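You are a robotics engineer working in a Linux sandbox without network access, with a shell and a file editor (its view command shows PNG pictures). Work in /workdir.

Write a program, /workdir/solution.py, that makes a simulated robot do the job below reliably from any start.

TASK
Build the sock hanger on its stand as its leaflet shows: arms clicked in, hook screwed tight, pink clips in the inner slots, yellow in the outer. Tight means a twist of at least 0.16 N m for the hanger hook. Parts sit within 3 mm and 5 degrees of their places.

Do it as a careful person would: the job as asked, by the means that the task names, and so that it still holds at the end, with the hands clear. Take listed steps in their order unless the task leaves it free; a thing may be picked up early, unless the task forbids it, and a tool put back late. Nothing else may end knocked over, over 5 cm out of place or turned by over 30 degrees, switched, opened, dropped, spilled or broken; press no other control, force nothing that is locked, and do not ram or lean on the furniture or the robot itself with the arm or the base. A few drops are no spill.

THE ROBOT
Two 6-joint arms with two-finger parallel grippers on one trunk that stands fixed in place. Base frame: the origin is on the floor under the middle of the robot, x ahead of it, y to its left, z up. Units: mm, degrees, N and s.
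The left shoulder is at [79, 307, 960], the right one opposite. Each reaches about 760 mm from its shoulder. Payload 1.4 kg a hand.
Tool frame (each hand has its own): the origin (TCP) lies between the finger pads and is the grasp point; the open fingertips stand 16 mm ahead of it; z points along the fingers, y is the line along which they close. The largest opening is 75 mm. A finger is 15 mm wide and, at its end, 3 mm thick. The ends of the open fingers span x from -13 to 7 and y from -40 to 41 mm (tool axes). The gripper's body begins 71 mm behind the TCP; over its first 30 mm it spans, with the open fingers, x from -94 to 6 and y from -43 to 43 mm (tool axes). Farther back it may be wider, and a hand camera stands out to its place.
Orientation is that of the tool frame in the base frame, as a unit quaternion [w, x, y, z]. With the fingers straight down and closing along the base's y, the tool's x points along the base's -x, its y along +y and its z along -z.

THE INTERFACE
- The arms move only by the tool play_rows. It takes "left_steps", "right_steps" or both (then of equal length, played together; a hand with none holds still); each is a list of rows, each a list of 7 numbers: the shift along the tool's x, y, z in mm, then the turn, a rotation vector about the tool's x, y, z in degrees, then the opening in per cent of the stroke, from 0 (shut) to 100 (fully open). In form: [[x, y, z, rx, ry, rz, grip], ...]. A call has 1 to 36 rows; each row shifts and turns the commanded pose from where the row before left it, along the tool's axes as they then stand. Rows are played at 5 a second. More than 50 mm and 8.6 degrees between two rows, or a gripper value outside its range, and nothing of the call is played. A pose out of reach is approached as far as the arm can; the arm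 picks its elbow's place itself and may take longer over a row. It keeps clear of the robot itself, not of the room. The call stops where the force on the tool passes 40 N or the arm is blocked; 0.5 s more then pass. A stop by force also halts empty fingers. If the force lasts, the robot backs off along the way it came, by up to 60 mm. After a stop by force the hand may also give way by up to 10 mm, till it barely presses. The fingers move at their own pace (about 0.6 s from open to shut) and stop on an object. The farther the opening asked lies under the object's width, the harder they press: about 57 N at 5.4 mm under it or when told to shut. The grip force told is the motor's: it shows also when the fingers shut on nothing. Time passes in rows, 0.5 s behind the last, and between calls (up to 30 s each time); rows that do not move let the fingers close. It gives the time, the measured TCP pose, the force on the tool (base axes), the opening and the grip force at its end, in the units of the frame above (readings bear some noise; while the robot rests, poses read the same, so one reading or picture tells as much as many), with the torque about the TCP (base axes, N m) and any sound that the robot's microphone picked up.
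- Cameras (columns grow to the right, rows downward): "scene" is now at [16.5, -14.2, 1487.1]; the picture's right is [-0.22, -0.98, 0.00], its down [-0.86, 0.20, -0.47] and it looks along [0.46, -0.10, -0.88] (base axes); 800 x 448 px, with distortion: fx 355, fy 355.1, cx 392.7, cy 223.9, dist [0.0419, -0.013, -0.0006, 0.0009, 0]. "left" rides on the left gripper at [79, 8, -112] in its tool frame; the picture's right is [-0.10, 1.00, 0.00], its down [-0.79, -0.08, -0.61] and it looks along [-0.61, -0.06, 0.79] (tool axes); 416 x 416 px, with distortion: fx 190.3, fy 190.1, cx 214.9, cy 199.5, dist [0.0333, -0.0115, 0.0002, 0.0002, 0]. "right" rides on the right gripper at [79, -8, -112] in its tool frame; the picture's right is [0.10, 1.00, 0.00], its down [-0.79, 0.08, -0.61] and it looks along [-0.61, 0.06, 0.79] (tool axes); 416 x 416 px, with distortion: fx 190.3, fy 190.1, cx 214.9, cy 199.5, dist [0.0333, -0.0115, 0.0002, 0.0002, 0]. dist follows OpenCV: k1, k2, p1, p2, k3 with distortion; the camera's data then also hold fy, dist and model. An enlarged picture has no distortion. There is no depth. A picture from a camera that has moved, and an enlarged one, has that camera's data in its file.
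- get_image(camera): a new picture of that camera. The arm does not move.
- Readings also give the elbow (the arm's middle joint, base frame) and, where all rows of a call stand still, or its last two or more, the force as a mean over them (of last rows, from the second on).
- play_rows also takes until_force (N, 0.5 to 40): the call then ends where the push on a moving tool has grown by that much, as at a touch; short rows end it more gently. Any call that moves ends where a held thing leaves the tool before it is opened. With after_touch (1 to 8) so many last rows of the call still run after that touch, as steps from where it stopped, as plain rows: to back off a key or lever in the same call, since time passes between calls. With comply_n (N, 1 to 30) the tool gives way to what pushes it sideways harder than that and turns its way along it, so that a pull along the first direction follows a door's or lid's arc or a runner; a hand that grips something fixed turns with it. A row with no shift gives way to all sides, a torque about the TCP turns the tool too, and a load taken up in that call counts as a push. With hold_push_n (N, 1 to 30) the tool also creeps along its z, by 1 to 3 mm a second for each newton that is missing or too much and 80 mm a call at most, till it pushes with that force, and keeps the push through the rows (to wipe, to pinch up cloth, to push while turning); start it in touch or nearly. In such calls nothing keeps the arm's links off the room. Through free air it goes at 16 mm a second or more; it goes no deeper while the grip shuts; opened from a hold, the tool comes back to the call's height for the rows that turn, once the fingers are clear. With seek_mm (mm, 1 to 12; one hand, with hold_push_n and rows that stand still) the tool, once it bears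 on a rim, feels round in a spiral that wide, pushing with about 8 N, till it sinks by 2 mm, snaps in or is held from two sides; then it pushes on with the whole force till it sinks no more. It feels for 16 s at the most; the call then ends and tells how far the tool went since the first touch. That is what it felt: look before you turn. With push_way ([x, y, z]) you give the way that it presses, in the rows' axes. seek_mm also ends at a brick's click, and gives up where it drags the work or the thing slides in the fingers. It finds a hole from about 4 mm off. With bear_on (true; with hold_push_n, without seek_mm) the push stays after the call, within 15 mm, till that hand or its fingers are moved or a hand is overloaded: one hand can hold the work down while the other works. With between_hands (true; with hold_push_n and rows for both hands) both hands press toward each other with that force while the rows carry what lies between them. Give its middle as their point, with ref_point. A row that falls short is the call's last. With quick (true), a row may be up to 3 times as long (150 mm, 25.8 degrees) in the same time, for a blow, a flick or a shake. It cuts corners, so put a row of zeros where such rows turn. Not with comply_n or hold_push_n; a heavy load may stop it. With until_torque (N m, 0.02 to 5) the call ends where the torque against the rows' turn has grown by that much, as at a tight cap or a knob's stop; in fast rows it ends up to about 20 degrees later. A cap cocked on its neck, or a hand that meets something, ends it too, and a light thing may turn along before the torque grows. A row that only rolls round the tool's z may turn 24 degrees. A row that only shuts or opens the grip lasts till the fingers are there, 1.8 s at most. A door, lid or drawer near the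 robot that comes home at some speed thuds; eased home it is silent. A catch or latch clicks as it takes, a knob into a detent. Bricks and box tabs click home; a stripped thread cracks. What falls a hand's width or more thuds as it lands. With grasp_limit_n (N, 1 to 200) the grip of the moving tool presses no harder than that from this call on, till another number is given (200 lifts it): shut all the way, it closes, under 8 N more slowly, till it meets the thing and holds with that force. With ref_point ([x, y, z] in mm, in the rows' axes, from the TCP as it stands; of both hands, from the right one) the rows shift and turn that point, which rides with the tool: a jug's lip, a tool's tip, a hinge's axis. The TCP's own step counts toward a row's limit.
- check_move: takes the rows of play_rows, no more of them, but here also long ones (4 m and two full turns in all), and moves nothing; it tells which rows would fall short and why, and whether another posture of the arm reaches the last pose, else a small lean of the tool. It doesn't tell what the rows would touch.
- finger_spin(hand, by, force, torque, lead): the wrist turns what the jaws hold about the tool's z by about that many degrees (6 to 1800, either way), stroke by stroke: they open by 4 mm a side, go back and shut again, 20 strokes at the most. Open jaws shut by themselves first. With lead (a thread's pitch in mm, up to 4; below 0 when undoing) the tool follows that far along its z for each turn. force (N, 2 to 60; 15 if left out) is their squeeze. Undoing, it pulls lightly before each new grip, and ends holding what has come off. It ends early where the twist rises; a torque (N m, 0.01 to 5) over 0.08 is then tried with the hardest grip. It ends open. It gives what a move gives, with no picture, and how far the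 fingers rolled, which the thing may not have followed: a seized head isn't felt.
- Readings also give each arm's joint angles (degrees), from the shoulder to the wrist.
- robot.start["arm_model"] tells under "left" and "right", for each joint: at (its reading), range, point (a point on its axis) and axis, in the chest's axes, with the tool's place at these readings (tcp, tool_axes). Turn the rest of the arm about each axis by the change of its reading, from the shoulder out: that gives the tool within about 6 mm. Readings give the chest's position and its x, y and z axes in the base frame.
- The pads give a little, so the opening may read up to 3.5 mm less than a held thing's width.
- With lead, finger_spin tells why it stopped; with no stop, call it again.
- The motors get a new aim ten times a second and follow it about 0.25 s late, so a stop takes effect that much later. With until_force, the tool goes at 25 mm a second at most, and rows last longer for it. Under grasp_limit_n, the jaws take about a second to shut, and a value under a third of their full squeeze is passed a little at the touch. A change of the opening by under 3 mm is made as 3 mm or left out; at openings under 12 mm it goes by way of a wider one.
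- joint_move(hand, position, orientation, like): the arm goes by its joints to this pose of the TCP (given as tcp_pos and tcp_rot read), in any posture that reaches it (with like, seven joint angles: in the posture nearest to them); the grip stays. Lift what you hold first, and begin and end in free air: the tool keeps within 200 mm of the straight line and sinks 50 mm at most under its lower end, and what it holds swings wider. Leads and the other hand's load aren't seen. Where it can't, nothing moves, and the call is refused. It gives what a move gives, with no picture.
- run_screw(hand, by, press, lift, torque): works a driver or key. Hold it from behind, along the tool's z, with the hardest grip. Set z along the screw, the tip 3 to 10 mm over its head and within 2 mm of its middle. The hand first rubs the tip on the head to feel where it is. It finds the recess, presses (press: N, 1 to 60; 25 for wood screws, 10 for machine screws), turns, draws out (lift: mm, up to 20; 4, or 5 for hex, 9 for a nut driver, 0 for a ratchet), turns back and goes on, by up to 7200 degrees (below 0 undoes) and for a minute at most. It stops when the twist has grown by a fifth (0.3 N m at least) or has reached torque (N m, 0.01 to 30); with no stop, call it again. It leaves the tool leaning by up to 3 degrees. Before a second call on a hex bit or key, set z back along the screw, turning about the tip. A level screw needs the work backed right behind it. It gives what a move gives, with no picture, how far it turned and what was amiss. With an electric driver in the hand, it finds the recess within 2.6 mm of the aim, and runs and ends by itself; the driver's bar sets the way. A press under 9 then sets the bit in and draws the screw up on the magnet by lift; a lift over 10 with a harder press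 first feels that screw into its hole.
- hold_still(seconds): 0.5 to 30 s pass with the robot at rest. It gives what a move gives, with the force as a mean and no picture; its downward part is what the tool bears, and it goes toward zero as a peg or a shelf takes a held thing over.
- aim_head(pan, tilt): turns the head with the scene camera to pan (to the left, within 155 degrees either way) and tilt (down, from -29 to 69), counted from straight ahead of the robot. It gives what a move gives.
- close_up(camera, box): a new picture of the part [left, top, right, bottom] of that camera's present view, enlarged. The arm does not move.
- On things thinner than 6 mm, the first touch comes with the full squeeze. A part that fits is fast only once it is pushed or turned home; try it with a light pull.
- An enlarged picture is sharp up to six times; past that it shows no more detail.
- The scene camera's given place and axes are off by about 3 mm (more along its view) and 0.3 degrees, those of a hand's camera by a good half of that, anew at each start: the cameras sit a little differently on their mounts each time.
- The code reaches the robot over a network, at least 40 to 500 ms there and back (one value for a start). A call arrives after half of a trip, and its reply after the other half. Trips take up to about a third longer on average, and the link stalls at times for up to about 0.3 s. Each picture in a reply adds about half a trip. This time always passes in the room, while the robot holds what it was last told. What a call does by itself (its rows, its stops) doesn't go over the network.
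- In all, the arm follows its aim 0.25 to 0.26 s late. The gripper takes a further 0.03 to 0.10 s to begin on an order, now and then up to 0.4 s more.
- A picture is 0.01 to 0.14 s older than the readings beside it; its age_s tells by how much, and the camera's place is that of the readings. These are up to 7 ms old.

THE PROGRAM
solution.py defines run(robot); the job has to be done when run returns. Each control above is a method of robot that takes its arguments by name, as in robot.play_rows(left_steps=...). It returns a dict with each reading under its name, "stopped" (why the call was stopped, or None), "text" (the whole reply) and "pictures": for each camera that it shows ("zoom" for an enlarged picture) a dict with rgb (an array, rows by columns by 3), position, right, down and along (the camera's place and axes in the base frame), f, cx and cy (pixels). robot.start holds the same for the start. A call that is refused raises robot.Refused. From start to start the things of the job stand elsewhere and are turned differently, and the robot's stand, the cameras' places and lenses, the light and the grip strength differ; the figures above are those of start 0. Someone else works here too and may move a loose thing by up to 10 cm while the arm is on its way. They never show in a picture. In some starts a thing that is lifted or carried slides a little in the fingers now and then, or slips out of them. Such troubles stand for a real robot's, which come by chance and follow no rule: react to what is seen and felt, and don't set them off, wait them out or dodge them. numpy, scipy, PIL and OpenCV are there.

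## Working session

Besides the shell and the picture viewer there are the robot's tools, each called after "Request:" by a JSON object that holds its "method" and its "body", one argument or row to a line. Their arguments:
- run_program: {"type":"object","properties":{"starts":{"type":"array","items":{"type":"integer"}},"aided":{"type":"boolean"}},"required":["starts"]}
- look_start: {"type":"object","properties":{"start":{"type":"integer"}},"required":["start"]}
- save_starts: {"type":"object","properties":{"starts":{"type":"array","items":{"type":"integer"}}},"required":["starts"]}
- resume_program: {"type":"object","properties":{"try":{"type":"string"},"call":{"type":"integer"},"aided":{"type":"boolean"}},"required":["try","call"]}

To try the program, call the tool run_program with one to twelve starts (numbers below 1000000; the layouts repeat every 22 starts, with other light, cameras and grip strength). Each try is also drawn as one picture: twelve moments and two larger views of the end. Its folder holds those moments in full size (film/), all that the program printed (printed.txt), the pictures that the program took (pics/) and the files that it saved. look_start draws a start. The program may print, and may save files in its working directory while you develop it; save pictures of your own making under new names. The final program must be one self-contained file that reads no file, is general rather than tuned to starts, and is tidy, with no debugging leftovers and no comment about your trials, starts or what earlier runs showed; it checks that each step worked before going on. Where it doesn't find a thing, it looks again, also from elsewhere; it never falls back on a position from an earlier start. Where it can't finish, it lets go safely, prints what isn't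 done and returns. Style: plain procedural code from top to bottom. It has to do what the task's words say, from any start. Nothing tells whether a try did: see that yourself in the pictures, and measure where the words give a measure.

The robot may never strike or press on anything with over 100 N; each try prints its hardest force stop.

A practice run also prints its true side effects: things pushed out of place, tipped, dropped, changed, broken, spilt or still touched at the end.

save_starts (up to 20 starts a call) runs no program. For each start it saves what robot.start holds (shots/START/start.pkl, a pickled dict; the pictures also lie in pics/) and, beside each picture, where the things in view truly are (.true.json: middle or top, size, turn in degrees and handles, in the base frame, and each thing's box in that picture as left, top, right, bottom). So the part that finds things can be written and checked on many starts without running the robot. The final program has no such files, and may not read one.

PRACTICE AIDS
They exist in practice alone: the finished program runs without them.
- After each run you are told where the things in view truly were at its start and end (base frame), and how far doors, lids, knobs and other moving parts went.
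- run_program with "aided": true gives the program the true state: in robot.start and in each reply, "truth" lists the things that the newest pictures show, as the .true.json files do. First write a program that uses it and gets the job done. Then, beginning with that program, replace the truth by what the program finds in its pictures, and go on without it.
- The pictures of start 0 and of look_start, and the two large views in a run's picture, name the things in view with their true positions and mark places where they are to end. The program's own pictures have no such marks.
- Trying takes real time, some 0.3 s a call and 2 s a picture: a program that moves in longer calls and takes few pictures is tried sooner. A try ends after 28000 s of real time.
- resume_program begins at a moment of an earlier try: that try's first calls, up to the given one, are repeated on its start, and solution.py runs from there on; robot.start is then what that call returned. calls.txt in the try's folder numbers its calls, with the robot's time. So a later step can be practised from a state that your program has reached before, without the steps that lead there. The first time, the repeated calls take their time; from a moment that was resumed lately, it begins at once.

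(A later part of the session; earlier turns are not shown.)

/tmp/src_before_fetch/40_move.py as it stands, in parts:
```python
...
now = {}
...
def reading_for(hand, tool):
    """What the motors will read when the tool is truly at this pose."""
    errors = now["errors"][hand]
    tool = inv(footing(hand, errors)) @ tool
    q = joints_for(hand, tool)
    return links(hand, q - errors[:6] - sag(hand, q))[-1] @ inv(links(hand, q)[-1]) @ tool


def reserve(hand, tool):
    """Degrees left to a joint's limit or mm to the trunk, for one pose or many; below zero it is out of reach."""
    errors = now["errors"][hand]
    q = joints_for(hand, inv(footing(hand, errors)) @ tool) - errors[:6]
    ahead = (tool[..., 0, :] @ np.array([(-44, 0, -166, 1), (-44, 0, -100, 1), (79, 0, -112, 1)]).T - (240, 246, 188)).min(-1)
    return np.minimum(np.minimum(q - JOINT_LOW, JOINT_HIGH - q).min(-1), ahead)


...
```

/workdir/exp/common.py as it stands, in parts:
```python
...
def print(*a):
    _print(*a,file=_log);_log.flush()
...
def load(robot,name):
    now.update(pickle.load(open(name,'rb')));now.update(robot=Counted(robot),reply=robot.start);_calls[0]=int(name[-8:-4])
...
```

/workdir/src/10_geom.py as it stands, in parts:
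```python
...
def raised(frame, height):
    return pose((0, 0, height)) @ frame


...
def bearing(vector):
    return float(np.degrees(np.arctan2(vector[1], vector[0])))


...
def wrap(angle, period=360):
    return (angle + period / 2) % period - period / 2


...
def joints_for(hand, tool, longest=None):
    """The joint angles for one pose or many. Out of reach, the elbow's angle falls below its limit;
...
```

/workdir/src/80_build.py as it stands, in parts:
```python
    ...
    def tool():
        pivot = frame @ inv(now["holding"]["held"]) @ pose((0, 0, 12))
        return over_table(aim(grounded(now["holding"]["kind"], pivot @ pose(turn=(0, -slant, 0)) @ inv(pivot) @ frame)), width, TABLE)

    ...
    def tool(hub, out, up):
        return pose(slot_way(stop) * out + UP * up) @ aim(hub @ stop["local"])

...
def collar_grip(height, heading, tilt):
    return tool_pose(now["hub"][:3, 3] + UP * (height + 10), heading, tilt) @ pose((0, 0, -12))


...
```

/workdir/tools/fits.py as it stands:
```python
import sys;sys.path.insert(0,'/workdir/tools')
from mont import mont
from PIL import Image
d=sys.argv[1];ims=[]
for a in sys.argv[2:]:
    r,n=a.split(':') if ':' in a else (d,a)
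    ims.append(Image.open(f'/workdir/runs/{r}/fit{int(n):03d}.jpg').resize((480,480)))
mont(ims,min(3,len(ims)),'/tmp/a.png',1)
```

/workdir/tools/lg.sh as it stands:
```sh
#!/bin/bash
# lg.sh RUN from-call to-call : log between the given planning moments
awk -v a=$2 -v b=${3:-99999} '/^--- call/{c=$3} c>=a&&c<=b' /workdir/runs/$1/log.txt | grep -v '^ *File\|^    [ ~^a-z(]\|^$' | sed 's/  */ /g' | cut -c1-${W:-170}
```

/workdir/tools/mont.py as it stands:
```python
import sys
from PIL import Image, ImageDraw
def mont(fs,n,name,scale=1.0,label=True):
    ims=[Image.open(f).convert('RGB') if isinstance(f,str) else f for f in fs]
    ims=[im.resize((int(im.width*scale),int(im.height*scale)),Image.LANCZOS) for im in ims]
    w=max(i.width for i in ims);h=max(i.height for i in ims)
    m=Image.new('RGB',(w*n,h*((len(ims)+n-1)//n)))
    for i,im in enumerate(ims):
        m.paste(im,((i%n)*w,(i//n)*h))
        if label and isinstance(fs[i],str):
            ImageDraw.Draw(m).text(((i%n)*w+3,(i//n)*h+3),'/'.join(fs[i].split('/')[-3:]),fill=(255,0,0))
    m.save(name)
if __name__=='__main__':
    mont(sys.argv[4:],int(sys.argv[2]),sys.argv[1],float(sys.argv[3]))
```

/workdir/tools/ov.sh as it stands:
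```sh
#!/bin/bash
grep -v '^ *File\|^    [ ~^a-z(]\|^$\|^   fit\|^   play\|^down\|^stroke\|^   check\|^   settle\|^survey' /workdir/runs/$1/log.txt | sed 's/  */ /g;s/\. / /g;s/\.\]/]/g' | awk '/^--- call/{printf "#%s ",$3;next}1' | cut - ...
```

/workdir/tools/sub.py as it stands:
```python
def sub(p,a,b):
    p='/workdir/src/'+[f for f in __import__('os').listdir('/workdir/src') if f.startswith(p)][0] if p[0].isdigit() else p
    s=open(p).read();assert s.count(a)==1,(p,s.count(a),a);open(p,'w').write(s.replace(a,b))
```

Request:
{"method": "run_program", "body": {
  "starts": [0,2,5,10,12,16]
}}

```text
start 0: the program ran to its end; ended at 1312 s after 974 calls; force stops 0; side effects: none; picture: runs/037_start0/film.png
truly, at the start (base frame, mm): hanger arm middle [307.0, 125.0, 738.0], turned -85.0 degrees; pink hanger clip middle [352.0, -205.0, 769.0], turned -112.0 degrees; yellow hanger clip middle [336.0, -246.0, 769.0], turned -112.0 degrees; hanger arm middle [355.0, 129.0, 738.0], turned -85.0 degrees; pink hanger clip middle [377.0, -262.0, 769.0], turned -112.0 degrees; yellow hanger clip middle [393.0, -221.0, 769.0], turned -112.0 degrees; hanger arm middle [402.0, 134.0, 738.0], turned -85.0 degrees; pink hanger clip middle [434.0, -237.0, 769.0], turned -112.0 degrees; yellow hanger clip middle [418.0, -278.0, 769.0], turned -112.0 degrees; hanger arm middle [450.0, 138.0, 738.0], turned -85.0 degrees; pink hanger clip middle [459.0, -294.0, 769.0], turned -112.0 degrees; yellow hanger clip middle [475.0, -253.0, 769.0], turned -112.0 degrees; hanger arm middle [498.0, 143.0, 738.0], turned -85.0 degrees; pink hanger clip middle [516.0, -270.0, 769.0], turned -112.0 degrees; yellow hanger clip middle [500.0, -311.0, 769.0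], turned -112.0 degrees; hanger arm middle [546.0, 147.0, 738.0], turned -85.0 degrees
truly, at the end (base frame, mm): hanger arm middle [618.0, -28.0, 810.0], turned 35.0 degrees; pink hanger clip middle [617.0, -26.0, 788.0], turned -146.0 degrees; yellow hanger clip middle [336.0, -246.0, 769.0], turned -112.0 degrees; hanger arm middle [487.0, -37.0, 810.0], turned 155.0 degrees; pink hanger clip middle [548.0, 5.0, 788.0], turned -87.0 degrees; yellow hanger clip middle [393.0, -221.0, 769.0], turned -112.0 degrees; hanger arm middle [560.0, -146.0, 810.0], turned -85.0 degrees; pink hanger clip middle [624.0, -102.0, 788.0], turned -26.0 degrees; yellow hanger clip middle [418.0, -278.0, 769.0], turned -112.0 degrees; hanger arm middle [492.0, -112.0, 810.0], turned -145.0 degrees; pink hanger clip middle [491.0, -105.0, 790.0], turned -170.0 degrees; yellow hanger clip middle [475.0, -253.0, 769.0], turned -112.0 degrees; hanger arm middle [623.0, -104.0, 810.0], turned -25.0 degrees; pink hanger clip middle [486.0, -39.0, 788.0], turned -24.0 degrees; yellow hanger clip middle [500.0, -311.0, 769.0], turned -112.0 degrees; hanger arm middle [550.0, 5.0, 810.0], turned 95.0 degrees
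['the hook part is not where it was seen', 'the pink part is not where it was seen', 'the pink part is not where it was seen', 'a clip is not seen in its slot', 'no further pink part was found', 'no further pink part was found', 'no further pink part was found', 'no further pink part was found', 'no further pink part was found', 'no further pink part was found', "pink part(s) not in place', '6 yellow part(s) not i"]
calls 974 real 1146 built 12

start 2: the program ran to its end; ended at 1340 s after 885 calls; force stops 0; side effects: none; picture: runs/037_start2/film.png
truly, at the start (base frame, mm): hanger arm middle [368.0, -17.0, 738.0], turned -59.0 degrees; pink hanger clip middle [344.0, -191.0, 769.0], turned -97.0 degrees; yellow hanger clip middle [339.0, -235.0, 769.0], turned -97.0 degrees; hanger arm middle [409.0, 8.0, 738.0], turned -59.0 degrees; pink hanger clip middle [383.0, -240.0, 769.0], turned -97.0 degrees; yellow hanger clip middle [388.0, -196.0, 769.0], turned -97.0 degrees; hanger arm middle [450.0, 32.0, 738.0], turned -59.0 degrees; pink hanger clip middle [432.0, -202.0, 769.0], turned -97.0 degrees; yellow hanger clip middle [426.0, -246.0, 769.0], turned -97.0 degrees; hanger arm middle [491.0, 57.0, 738.0], turned -59.0 degrees; pink hanger clip middle [470.0, -251.0, 769.0], turned -97.0 degrees; yellow hanger clip middle [475.0, -207.0, 769.0], turned -97.0 degrees; hanger arm middle [532.0, 82.0, 738.0], turned -59.0 degrees; pink hanger clip middle [519.0, -213.0, 769.0], turned -97.0 degrees; yellow hanger clip middle [514.0, -256.0, 769.0], turned -97.0 degrees; hanger arm middle [574.0, 107.0, 738.0], turned -59.0 degrees
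truly, at the end (base frame, mm): hanger arm middle [610.0, -146.0, 810.0], turned -85.0 degrees; pink hanger clip middle [601.0, 6.0, 788.0], turned -89.0 degrees; yellow hanger clip middle [338.0, -235.0, 769.0], turned -99.0 degrees; hanger arm middle [537.0, -37.0, 810.0], turned 155.0 degrees; pink hanger clip middle [382.0, -242.0, 769.0], turned -99.0 degrees; yellow hanger clip middle [388.0, -199.0, 769.0], turned -99.0 degrees; hanger arm middle [668.0, -28.0, 810.0], turned 35.0 degrees; pink hanger clip middle [674.0, -102.0, 788.0], turned -28.0 degrees; yellow hanger clip middle [425.0, -249.0, 769.0], turned -99.0 degrees; hanger arm middle [542.0, -112.0, 810.0], turned -145.0 degrees; pink hanger clip middle [541.0, -112.0, 788.0], turned -146.0 degrees; yellow hanger clip middle [475.0, -212.0, 769.0], turned -99.0 degrees; hanger arm middle [600.0, 5.0, 810.0], turned 94.0 degrees; pink hanger clip middle [612.0, -145.0, 788.0], turned -86.0 degrees; yellow hanger clip middle [512.0, -262.0, 769.0], turned -99.0 degrees; hanger arm middle [673.0, -104.0, 810.0], turned -25.0 degrees
['the hook is not seen on the stud', 'no way was found to bring a pink part to its place', 'no way was found to bring a pink part to its place', 'no way was found to bring a pink part to its place', 'no way was found to bring a pink part to its place', 'no way was found to bring a pink part to its place', 'no way was found to bring a pink part to its place', "pink part(s) not in place', '6 yellow part(s) not i"]
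calls 885 real 1091 built 12

start 5: the program ran to its end; ended at 906 s after 522 calls; force stops 0; side effects: sh arm5 on the floor; picture: runs/037_start5/film.png
truly, at the start (base frame, mm): hanger arm middle [381.0, 169.0, 738.0], turned -81.0 degrees; pink hanger clip middle [411.0, -183.0, 769.0], turned -101.0 degrees; yellow hanger clip middle [403.0, -226.0, 769.0], turned -101.0 degrees; hanger arm middle [461.0, 17.0, 726.0], turned -165.0 degrees; pink hanger clip middle [446.0, -235.0, 769.0], turned -101.0 degrees; yellow hanger clip middle [454.0, -191.0, 769.0], turned -101.0 degrees; hanger arm middle [444.0, 319.0, 726.0], turned 166.0 degrees; pink hanger clip middle [497.0, -200.0, 769.0], turned -101.0 degrees; yellow hanger clip middle [489.0, -243.0, 769.0], turned -101.0 degrees; hanger arm middle [524.0, 191.0, 738.0], turned -81.0 degrees; pink hanger clip middle [532.0, -251.0, 769.0], turned -101.0 degrees; yellow hanger clip middle [541.0, -208.0, 769.0], turned -101.0 degrees; hanger arm middle [571.0, 199.0, 738.0], turned -81.0 degrees; pink hanger clip middle [584.0, -217.0, 769.0], turned -101.0 degrees; yellow hanger clip middle [575.0, -260.0, 769.0], turned -101.0 degrees; hanger arm middle [619.0, 206.0, 738.0], turned -81.0 degrees
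truly, at the end (base frame, mm): hanger arm middle [605.0, -96.0, 810.0], turned -89.0 degrees; pink hanger clip middle [411.0, -183.0, 769.0], turned -101.0 degrees; yellow hanger clip middle [403.0, -226.0, 769.0], turned -101.0 degrees; hanger arm middle [671.0, 17.0, 810.0], turned 31.0 degrees; pink hanger clip middle [446.0, -235.0, 769.0], turned -101.0 degrees; yellow hanger clip middle [454.0, -191.0, 769.0], turned -101.0 degrees; hanger arm middle [540.0, 18.0, 810.0], turned 151.0 degrees; pink hanger clip middle [497.0, -200.0, 769.0], turned -101.0 degrees; yellow hanger clip middle [489.0, -243.0, 769.0], turned -101.0 degrees; hanger arm middle [540.0, -58.0, 810.0], turned -149.0 degrees; pink hanger clip middle [532.0, -251.0, 769.0], turned -101.0 degrees; yellow hanger clip middle [541.0, -208.0, 769.0], turned -101.0 degrees; hanger arm middle [606.0, 55.0, 810.0], turned 90.0 degrees; pink hanger clip middle [584.0, -217.0, 769.0], turned -101.0 degrees; yellow hanger clip middle [575.0, -260.0, 769.0], turned -101.0 degrees; hanger arm middle [339.0, 166.0, 6.0], turned 19.0 degrees
["the hand's camera does not make out the hub", "the hand's camera does not make out the hub", 'the right hand met something on its way', 'no further arm part was found', 'no further arm part was found', 'no further arm part was found', 'no further arm part was found', 'no further arm part was found', 'no further arm part was found', "arm part(s) not in place', '1 hook part(s) not in p"]
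calls 522 real 655 built 5

start 10: the program ran to its end; ended at 1157 s after 727 calls; force stops 0; side effects: none; picture: runs/037_start10/film.png
truly, at the start (base frame, mm): hanger arm middle [447.0, 164.0, 738.0], turned -125.0 degrees; pink hanger clip middle [421.0, -89.0, 769.0], turned -160.0 degrees; yellow hanger clip middle [380.0, -105.0, 769.0], turned -160.0 degrees; hanger arm middle [486.0, 136.0, 738.0], turned -125.0 degrees; pink hanger clip middle [395.0, -146.0, 769.0], turned -160.0 degrees; yellow hanger clip middle [437.0, -131.0, 769.0], turned -160.0 degrees; hanger arm middle [526.0, 109.0, 738.0], turned -125.0 degrees; pink hanger clip middle [452.0, -172.0, 769.0], turned -160.0 degrees; yellow hanger clip middle [411.0, -187.0, 769.0], turned -160.0 degrees; hanger arm middle [565.0, 82.0, 738.0], turned -125.0 degrees; pink hanger clip middle [426.0, -228.0, 769.0], turned -160.0 degrees; yellow hanger clip middle [467.0, -213.0, 769.0], turned -160.0 degrees; hanger arm middle [605.0, 55.0, 738.0], turned -125.0 degrees; pink hanger clip middle [483.0, -254.0, 769.0], turned -160.0 degrees; yellow hanger clip middle [441.0, -270.0, 769.0], turned -160.0 degrees; hanger arm middle [644.0, 27.0, 738.0], turned -125.0 degrees
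truly, at the end (base frame, mm): hanger arm middle [449.0, -97.0, 810.0], turned 161.0 degrees; pink hanger clip middle [365.0, -93.0, 769.0], turned 173.0 degrees; yellow hanger clip middle [321.0, -88.0, 769.0], turned 173.0 degrees; hanger arm middle [462.0, -172.0, 810.0], turned -139.0 degrees; pink hanger clip middle [315.0, -132.0, 769.0], turned 173.0 degrees; yellow hanger clip middle [358.0, -137.0, 769.0], turned 172.0 degrees; hanger arm middle [507.0, -49.0, 810.0], turned 101.0 degrees; pink hanger clip middle [353.0, -181.0, 769.0], turned 173.0 degrees; yellow hanger clip middle [309.0, -176.0, 769.0], turned 173.0 degrees; hanger arm middle [533.0, -198.0, 810.0], turned -78.0 degrees; pink hanger clip middle [304.0, -220.0, 769.0], turned 173.0 degrees; yellow hanger clip middle [348.0, -225.0, 769.0], turned 173.0 degrees; hanger arm middle [591.0, -150.0, 810.0], turned -19.0 degrees; pink hanger clip middle [343.0, -269.0, 769.0], turned 174.0 degrees; yellow hanger clip middle [299.0, -264.0, 769.0], turned 174.0 degrees; hanger arm middle [578.0, -75.0, 810.0], turned 41.0 degrees
['the arm part is not seen in the fingers', "the hand's camera does not make out the hub", 'the hook part is not where it was seen', 'the hook part is not where it was seen', 'the right hand met something on its way', 'the hand met something at the hook', 'the hand met something at the hook', 'the hand met something at the hook', 'the hand met something at the hook', 'the hand met something at the hook', 'the hand met something at the hook', "pink part(s) not in place', '6 yellow part(s) not i"]
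calls 727 real 928 built 7

start 12: the program ran to its end; ended at 873 s after 613 calls; force stops 0; side effects: none; picture: runs/037_start12/film.png
truly, at the start (base frame, mm): hanger arm middle [479.0, 199.0, 738.0], turned -151.0 degrees; pink hanger clip middle [321.0, -64.0, 769.0], turned -140.0 degrees; yellow hanger clip middle [287.0, -92.0, 769.0], turned -140.0 degrees; hanger arm middle [593.0, 243.0, 726.0], turned -68.0 degrees; pink hanger clip middle [316.0, -126.0, 769.0], turned -140.0 degrees; yellow hanger clip middle [349.0, -98.0, 769.0], turned -140.0 degrees; hanger arm middle [525.0, 115.0, 738.0], turned -151.0 degrees; pink hanger clip middle [378.0, -131.0, 769.0], turned -140.0 degrees; yellow hanger clip middle [344.0, -160.0, 769.0], turned -140.0 degrees; hanger arm middle [548.0, 72.0, 738.0], turned -151.0 degrees; pink hanger clip middle [372.0, -193.0, 769.0], turned -140.0 degrees; yellow hanger clip middle [406.0, -165.0, 769.0], turned -140.0 degrees; hanger arm middle [571.0, 30.0, 738.0], turned -151.0 degrees; pink hanger clip middle [434.0, -199.0, 769.0], turned -140.0 degrees; yellow hanger clip middle [401.0, -227.0, 769.0], turned -140.0 degrees; hanger arm middle [593.0, -12.0, 738.0], turned -151.0 degrees
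truly, at the end (base frame, mm): hanger arm middle [465.0, -176.0, 810.0], turned -135.0 degrees; pink hanger clip middle [305.0, -78.0, 769.0], turned -148.0 degrees; yellow hanger clip middle [268.0, -102.0, 769.0], turned -148.0 degrees; hanger arm middle [592.0, -145.0, 810.0], turned -15.0 degrees; pink hanger clip middle [291.0, -139.0, 769.0], turned -148.0 degrees; yellow hanger clip middle [329.0, -116.0, 769.0], turned -149.0 degrees; hanger arm middle [447.0, -102.0, 810.0], turned 164.0 degrees; pink hanger clip middle [351.0, -153.0, 769.0], turned -148.0 degrees; yellow hanger clip middle [314.0, -177.0, 769.0], turned -148.0 degrees; hanger arm middle [502.0, -50.0, 810.0], turned 105.0 degrees; pink hanger clip middle [338.0, -214.0, 769.0], turned -147.0 degrees; yellow hanger clip middle [375.0, -191.0, 769.0], turned -148.0 degrees; hanger arm middle [575.0, -72.0, 810.0], turned 44.0 degrees; pink hanger clip middle [398.0, -228.0, 769.0], turned -147.0 degrees; yellow hanger clip middle [361.0, -251.0, 769.0], turned -147.0 degrees; hanger arm middle [537.0, -197.0, 810.0], turned -76.0 degrees
['the hand met something at the hook', 'the hand met something at the hook', 'the hand met something at the hook', 'the hand met something at the hook', 'the hand met something at the hook', 'the hand met something at the hook', "pink part(s) not in place', '6 yellow part(s) not i"]
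calls 613 real 689 built 7

start 16: the program ran to its end; ended at 1254 s after 836 calls; force stops 0; side effects: none; picture: runs/037_start16/film.png
truly, at the start (base frame, mm): hanger arm middle [316.0, 43.0, 738.0], turned -71.0 degrees; pink hanger clip middle [434.0, -304.0, 769.0], turned -60.0 degrees; yellow hanger clip middle [456.0, -342.0, 769.0], turned -60.0 degrees; hanger arm middle [361.0, 59.0, 738.0], turned -71.0 degrees; pink hanger clip middle [494.0, -320.0, 769.0], turned -60.0 degrees; yellow hanger clip middle [472.0, -282.0, 769.0], turned -60.0 degrees; hanger arm middle [407.0, 74.0, 738.0], turned -71.0 degrees; pink hanger clip middle [510.0, -260.0, 769.0], turned -60.0 degrees; yellow hanger clip middle [532.0, -298.0, 769.0], turned -60.0 degrees; hanger arm middle [452.0, 90.0, 738.0], turned -71.0 degrees; pink hanger clip middle [570.0, -276.0, 769.0], turned -60.0 degrees; yellow hanger clip middle [548.0, -238.0, 769.0], turned -60.0 degrees; hanger arm middle [497.0, 106.0, 738.0], turned -71.0 degrees; pink hanger clip middle [587.0, -216.0, 769.0], turned -60.0 degrees; yellow hanger clip middle [608.0, -254.0, 769.0], turned -60.0 degrees; hanger arm middle [543.0, 122.0, 738.0], turned -71.0 degrees
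truly, at the end (base frame, mm): hanger arm middle [558.0, -146.0, 810.0], turned -86.0 degrees; pink hanger clip middle [488.0, -105.0, 789.0], turned -91.0 degrees; yellow hanger clip middle [462.0, -339.0, 769.0], turned -62.0 degrees; hanger arm middle [552.0, 5.0, 810.0], turned 94.0 degrees; pink hanger clip middle [501.0, -319.0, 769.0], turned -63.0 degrees; yellow hanger clip middle [481.0, -279.0, 769.0], turned -62.0 degrees; hanger arm middle [488.0, -35.0, 810.0], turned 153.0 degrees; pink hanger clip middle [520.0, -259.0, 769.0], turned -62.0 degrees; yellow hanger clip middle [540.0, -298.0, 769.0], turned -62.0 degrees; hanger arm middle [492.0, -111.0, 810.0], turned -146.0 degrees; pink hanger clip middle [579.0, -278.0, 769.0], turned -62.0 degrees; yellow hanger clip middle [559.0, -238.0, 769.0], turned -62.0 degrees; hanger arm middle [622.0, -105.0, 810.0], turned -27.0 degrees; pink hanger clip middle [598.0, -218.0, 769.0], turned -62.0 degrees; yellow hanger clip middle [618.0, -257.0, 769.0], turned -62.0 degrees; hanger arm middle [619.0, -30.0, 810.0], turned 34.0 degrees
['a clip is not seen in its slot', 'the pink part is not where it was seen', 'the pink part is not where it was seen', 'the pink part is not where it was seen', 'the pink part is not where it was seen', 'the pink part is not where it was seen', "pink part(s) not in place', '6 yellow part(s) not i"]
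calls 836 real 1069 built 7
```

```bash
cd /workdir; grep -n "screwing" runs/037_start12/log.txt | head -3; awk '/^screwing/{n++} n==1' runs/037_start12/log.txt | grep -v '^   check\|^   fit' | head -14 | sed 's/  */ /g' | cut -c1-420; echo; awk '/^screwing/{n++} n==1' runs/037_start10/log.txt | grep -v '^   check\|^   fit' | head -5 | sed 's/  */ /g' | cut -c1-420
```

```text
174:screwing right 30 -70 110
190:screwing right 30 -70 100
206:screwing right 30 -70 100
screwing right 30 -70 110
 play#503 screw_tight r t 717.8 [ 528.48 -130.26 847.5 ] F [-10.3 -2.4 0. ] op 65.9 ['right hand out of reach, approached as far as the arm can: row 4 (row 4: joint 4 at its end (1 is at the shoulder); short by 2.0 mm and 6.0 degrees)']
SETBACK the hand met something at the hook
 play#505 release r t 720.1 [ 524.24 -130.96 855.41] F [8.5 2.2 0.5] op 65.9 ['right hand out of reach, approached as far as the arm can: row 2 (row 2: joint 4 at its end (1 is at the shoulder); short by 13.0 mm and 1.0 degrees)']
 leaflet 0.98 474 [25.12 -1.68 1.17 0. -0. -0.12]
survey [] 12 built 7 twist -0.6
block 3.6 [0. 0. 0.]

screwing right 30 -65 105
stroke 0 -65 -110 16.39 -5.9 0.05 None
 play#621 screw_tight r t 993.3 [ 522.66 -126.72 847.68] F [-5. -1.6 0. ] op 65.6 ['right hand out of reach, approached as far as the arm can: row 4 (row 4: joint 4 at its end (1 is at the shoulder); short by 1.0 mm and 6.0 degrees)']
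SETBACK the hand met something at the hook
 play#623 release r t 995.9 [ 522.54 -126.91 850.48] F [-1.2 -1. -1.7] op 65.6 ['right hand out of reach, approached as far as the arm can: row 1 (row 1: joint 4 at its end (1 is at the shoulder); short by 6.0 mm and 0.0 degrees)']
```

```bash
cd /workdir; sed -n '499,504p' runs/037_start12/calls.txt | cut -c1-260; python3 - <<'E'
exec(open('/workdir/tools/dev.py').read())
f=sorted(glob.glob('runs/037_start12/sv05*.pkl'))[0];now.update(pickle.load(open(f,'rb')));print(f,now['errors']['right'][:6])
for h in range(-70,121,15):
    T=collar_grip(17,h,30);print(h,joints_for('right',reading_for('right',T)),round(reserve('right',T)),round(reserve('right',raised(T,25))))
E
sed -n 165,174p runs/037_start12/log.txt | sed 's/  */ /g' | cut -c1-200
```

```text
499 711.5 s close_up
500 712.9 s play_rows
501 714.5 s play_rows
502 716.3 s play_rows
503 717.8 s play_rows
504 719.2 s play_rows
runs/037_start12/sv0517.pkl [ 0.26  0.31 -0.32  1.36  0.7  -1.4 ]
-70 [ 26.72  58.56  47.23  77.25 118.88  99.39] 11 5
-55 [ 26.7   50.52  62.18  61.68 118.8   82.18] 26 21
-40 [ 26.26  44.45  73.39  48.15 116.41  64.89] 40 35
-25 [ 25.4   39.93  81.83  37.03 111.84  48.15] 51 46
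-10 [ 24.15  36.81  87.77  28.8  105.46  32.28] 59 54
5 [22.6  34.96 91.34 23.71 97.82 17.21] 64 59
20 [20.89 34.3  92.63 21.84 89.52  2.6 ] 65 61
35 [ 19.16  34.81  91.68  23.2   81.16 -11.99] 64 60
50 [ 17.58  36.5   88.46  27.78  73.38 -27.01] 60 55
65 [ 16.29  39.45  82.88  35.56  66.77 -42.82] 52 47
80 [ 15.37  43.78  74.79  46.33  61.89 -59.54] 42 37
95 [ 14.87  49.63  63.97  59.63  59.17 -76.91] 28 23
110 [ 14.8   57.37  49.64  74.98  58.77 -94.32] 13 7
653.2 hook table [399. 1. 720.] right -> stud ('hook', 0) 35 25 [0.0]
 fit 82 find r 0.81 328 [ 2.07 -2.14 -1.58 0.67 -0.19 -2.2 ]
 fit 83 find r 0.83 352 [ 0.33 -0.56 0.11 -0.23 -0.02 0.58]
 fit 84 in_hand r 0.91 266 [-0.42 0.48 0.59 0.14 -0.13 1.24]
 fit 85 in_hand r 0.91 266 [-0.16 -0.02 0.02 0.08 0.19 -0.13]
 fit 86 see_hub r 0.73 833 [ 0.24 0.81 0.56 -0.07 -0.06 0.17]
 fit 87 see_hub r 0.81 736 [ 0.53 0.85 0.66 -0.2 -0.35 0.11]
 settle 5 [-0.05 -1.25 -1.01 -0.24 -0.02 0.16] 56
 play#490 onto_stud 4 r t 694.6 [ 523.26 -121.29 844.22] F [-6.3 -3.8 4.3] op 36.0 
screwing right 30 -70 110
```

```bash
cd /workdir; python3 - <<'E'
import sys;sys.path.insert(0,'tools')
from sub import sub
sub('80',"    return bearing(tool[:3, 1]) - 90","    return wrap(bearing(tool[:3, 1]) - 90)")
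E
tools/ov.sh 037_start0 | grep -v 'leaflet\|^block' | sed -n '10,40p' | cut -c1-125
```

```text
peg 0 [22.51 -0.49 0.86]
#226 301.4 arm table [444 214 736] left -> table None via -120 19 [8.0, 4.2]
#246 326.9 arm table [338 -33 733] right -> pocket ('arm', 3) 32 25 [1.0, 4.2]
peg 0 [23.15 0.01 0.61]
#282 374.7 arm table [492 218 737] left -> pocket ('arm', 5) -29 45 [4.2]
peg 0 [26.01 -0.03 0.7 ]
#329 432.6 hook table [618 106 742] left -> table None via -113 39 [25.0]
SETBACK the hook part is not where it was seen
#348 466.4 hook table [618 106 742] left -> table None via 5 15 [25.3]
#373 516.4 hook table [489 265 745] left -> table None via 40 55 [10.7]
#398 557.7 hook table [303 -97 717] right -> stud ('hook', 0) 51 30 [0.0]
screwing right 40 -40 90
#681 955.3 pink hole [ 436 -236 800] left -> slot ('pink', 0) -60 55 [7.9, 0.1, 0.0, 0.0, 0.0, 0.2]
SETBACK the pink part is not where it was seen
#701 986.7 pink hole [ 379 -261 800] left -> slot ('pink', 0) -60 55 [8.2, 0.1, 0.0, 0.0, 0.0, 0.2]
SETBACK the pink part is not where it was seen
#720 1016.6 pink hole [ 461 -293 800] right -> slot ('pink', 3) via 10 25 [11.6, 0.1, 0.0, 0.0, 0.0, 0.2]
seat [-3.67 -1.13 -3.06 0.86 -0.44 0.98] 0.15494443512385975 0.31 4.400268659903474
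SETBACK a clip is not seen in its slot
#769 1072.0 pink hole [ 354 -204 800] left -> slot ('pink', 0) -45 50 [9.3, 0.1, 0.0, 0.0, 0.0, 1.1]
seat [-0.38 0.34 0.4 2.61 0.44 -1.43] -0.32407813889172626 0.78 3.3262372099308646
#798 1117.2 pink hole [ 436 -236 800] right -> slot ('pink', 5) 64 50 [1.3, 0.0, 0.0, 0.0, 1.3]
seat [ 0.13 -1.98 0.14 1.97 0.55 -1.49] -1.980109376979493 0.79 6.329186239804567
#832 1161.0 pink hole [ 379 -261 800] left -> slot ('pink', 1) -43 50 [1.3, 0.0, 0.0, 0.0]
seat [-1.32 0.12 0.4 1.35 -2.57 0.34] -0.09515513399515899 0.78 3.2557175954999025
#867 1209.6 pink hole [ 542 -325 800] right -> slot ('pink', 4) 73 30 [0.0, 0.0, 0.0]
seat [ 0.26 -0.74 0.97 -0.09 1.18 -3.52] -0.7364140201905958 0.78 5.721699192206064
#899 1249.4 pink hole [ 518 -268 800] right -> slot ('pink', 2) 66 30 [0.0, 0.0]
seat [-0.57 -0.28 0.15 1.67 0.01 0.68] 0.28479658715463635 0.77 4.472655763941127
#926 SETBACK no further pink part was found
#938 SETBACK no further pink part was found
```

```bash
cd /workdir; W=150 tools/lg.sh 037_start0 329 348 | grep -v 'check' | head -9; W=150 tools/lg.sh 037_start0 681 769 | grep -v 'check\|leaflet' | head -34; grep -c stroke runs/037_start0/log.txt
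```

```text
--- call 329 real 355
432.6 hook table [618. 106. 742.] left -> table None via -113 39 [25.0]
 fit 58 find l 0.64 195 [-4.91 1.68 -1.93 0.35 0.93 1.07]
 fit 59 find l 0.45 106 [ 0.59 0.21 1.49 0.36 -0.11 -0.42]
SETBACK the hook part is not where it was seen
 leaflet 1.0 685 [-0.24 -1.45 -1.13 0. -0. 0.15]
survey [('hook', [618.0, 106.0, 742.0], 101)] 12 built 6 twist 1.1
block 44.5 [0. 0. 0.]
--- call 348 real 389
--- call 681 real 805
955.3 pink hole [ 436. -236. 800.] left -> slot ('pink', 0) -60 55 [7.9, 0.1, 0.0, 0.0, 0.0, 0.2]
 fit 186 find l 0.88 128 [ 1.35 -2.64 -0.47 0.13 0.42 -0. ]
 fit 187 find l 0.38 113 [ 1.81 0.07 -0.22 -0.01 -0.14 -0.01]
SETBACK the pink part is not where it was seen
survey [] 12 built 7 twist -0.6
block 44.5 [0. 0. 0.]
--- call 701 real 830
986.7 pink hole [ 379. -261. 800.] left -> slot ('pink', 0) -60 55 [8.2, 0.1, 0.0, 0.0, 0.0, 0.2]
 fit 188 find l 0.92 131 [-0.63 3.11 -0.45 -0.2 -0.4 -0.02]
 fit 189 find l 0.63 111 [-2.89 0.23 -0.48 0.13 -0. -0. ]
SETBACK the pink part is not where it was seen
survey [] 12 built 7 twist -0.6
block 44.5 [0. 0. 0.]
--- call 720 real 855
1016.6 pink hole [ 461. -293. 800.] right -> slot ('pink', 3) via 10 25 [11.6, 0.1, 0.0, 0.0, 0.0, 0.2]
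 fit 190 find r 0.74 251 [-1.93 0.26 0.49 0.19 -0.2 -0.06]
 fit 191 find r 0.77 247 [-0.43 0.07 0.42 0.06 -0.24 -0.03]
 settle 3 [-0.05 -1.69 -1.16 0.08 -0.01 0.02] 45
 fit 192 in_hand r 0.72 256 [ 1.89 -0.4 1.12 -1.61 0.19 -0. ]
 fit 193 in_hand r 0.79 254 [-0.38 0.31 0.21 0.52 0.02 -0.01]
 fit 194 see_slot r 0.9 395 [-1.43 -0.36 -0.5 0.57 0.43 0.32]
 fit 195 see_slot r 0.89 355 [-1.9 -1.01 0.68 0.35 0.55 0.43]
 fit 196 see_slot r 0.28 378 [-1.15 3.38 1. 0.3 0.46 2.59]
 fit 197 see_slot r 0.91 375 [-1.45 1.4 0.65 0.26 0.6 5.64]
 fit 198 into_slot r 0.31 161 [-3.67 -1.13 -3.06 0.86 -0.44 0.98]
seat [-3.67 -1.13 -3.06 0.86 -0.44 0.98] 0.15494443512385975 0.31 4.400268659903474
SETBACK a clip is not seen in its slot
survey [] 11 built 7 twist 4.6
block 44.5 [0. 0. 0.]
--- call 769 real 914
1072.0 pink hole [ 354. -204. 800.] left -> slot ('pink', 0) -45 50 [9.3, 0.1, 0.0, 0.0, 0.0, 1.1]
 fit 199 find l 0.83 277 [-3.92 3.55 0.69 0.37 -0. -0.02]
 fit 200 find l 0.8 277 [-0.14 0.88 -0.93 -0.48 -0.24 -0.02]
51
```

```bash
cd /workdir; python3 tools/fits.py 037_start0 58 59 186 187 189 198
```

```text
(no output)
```

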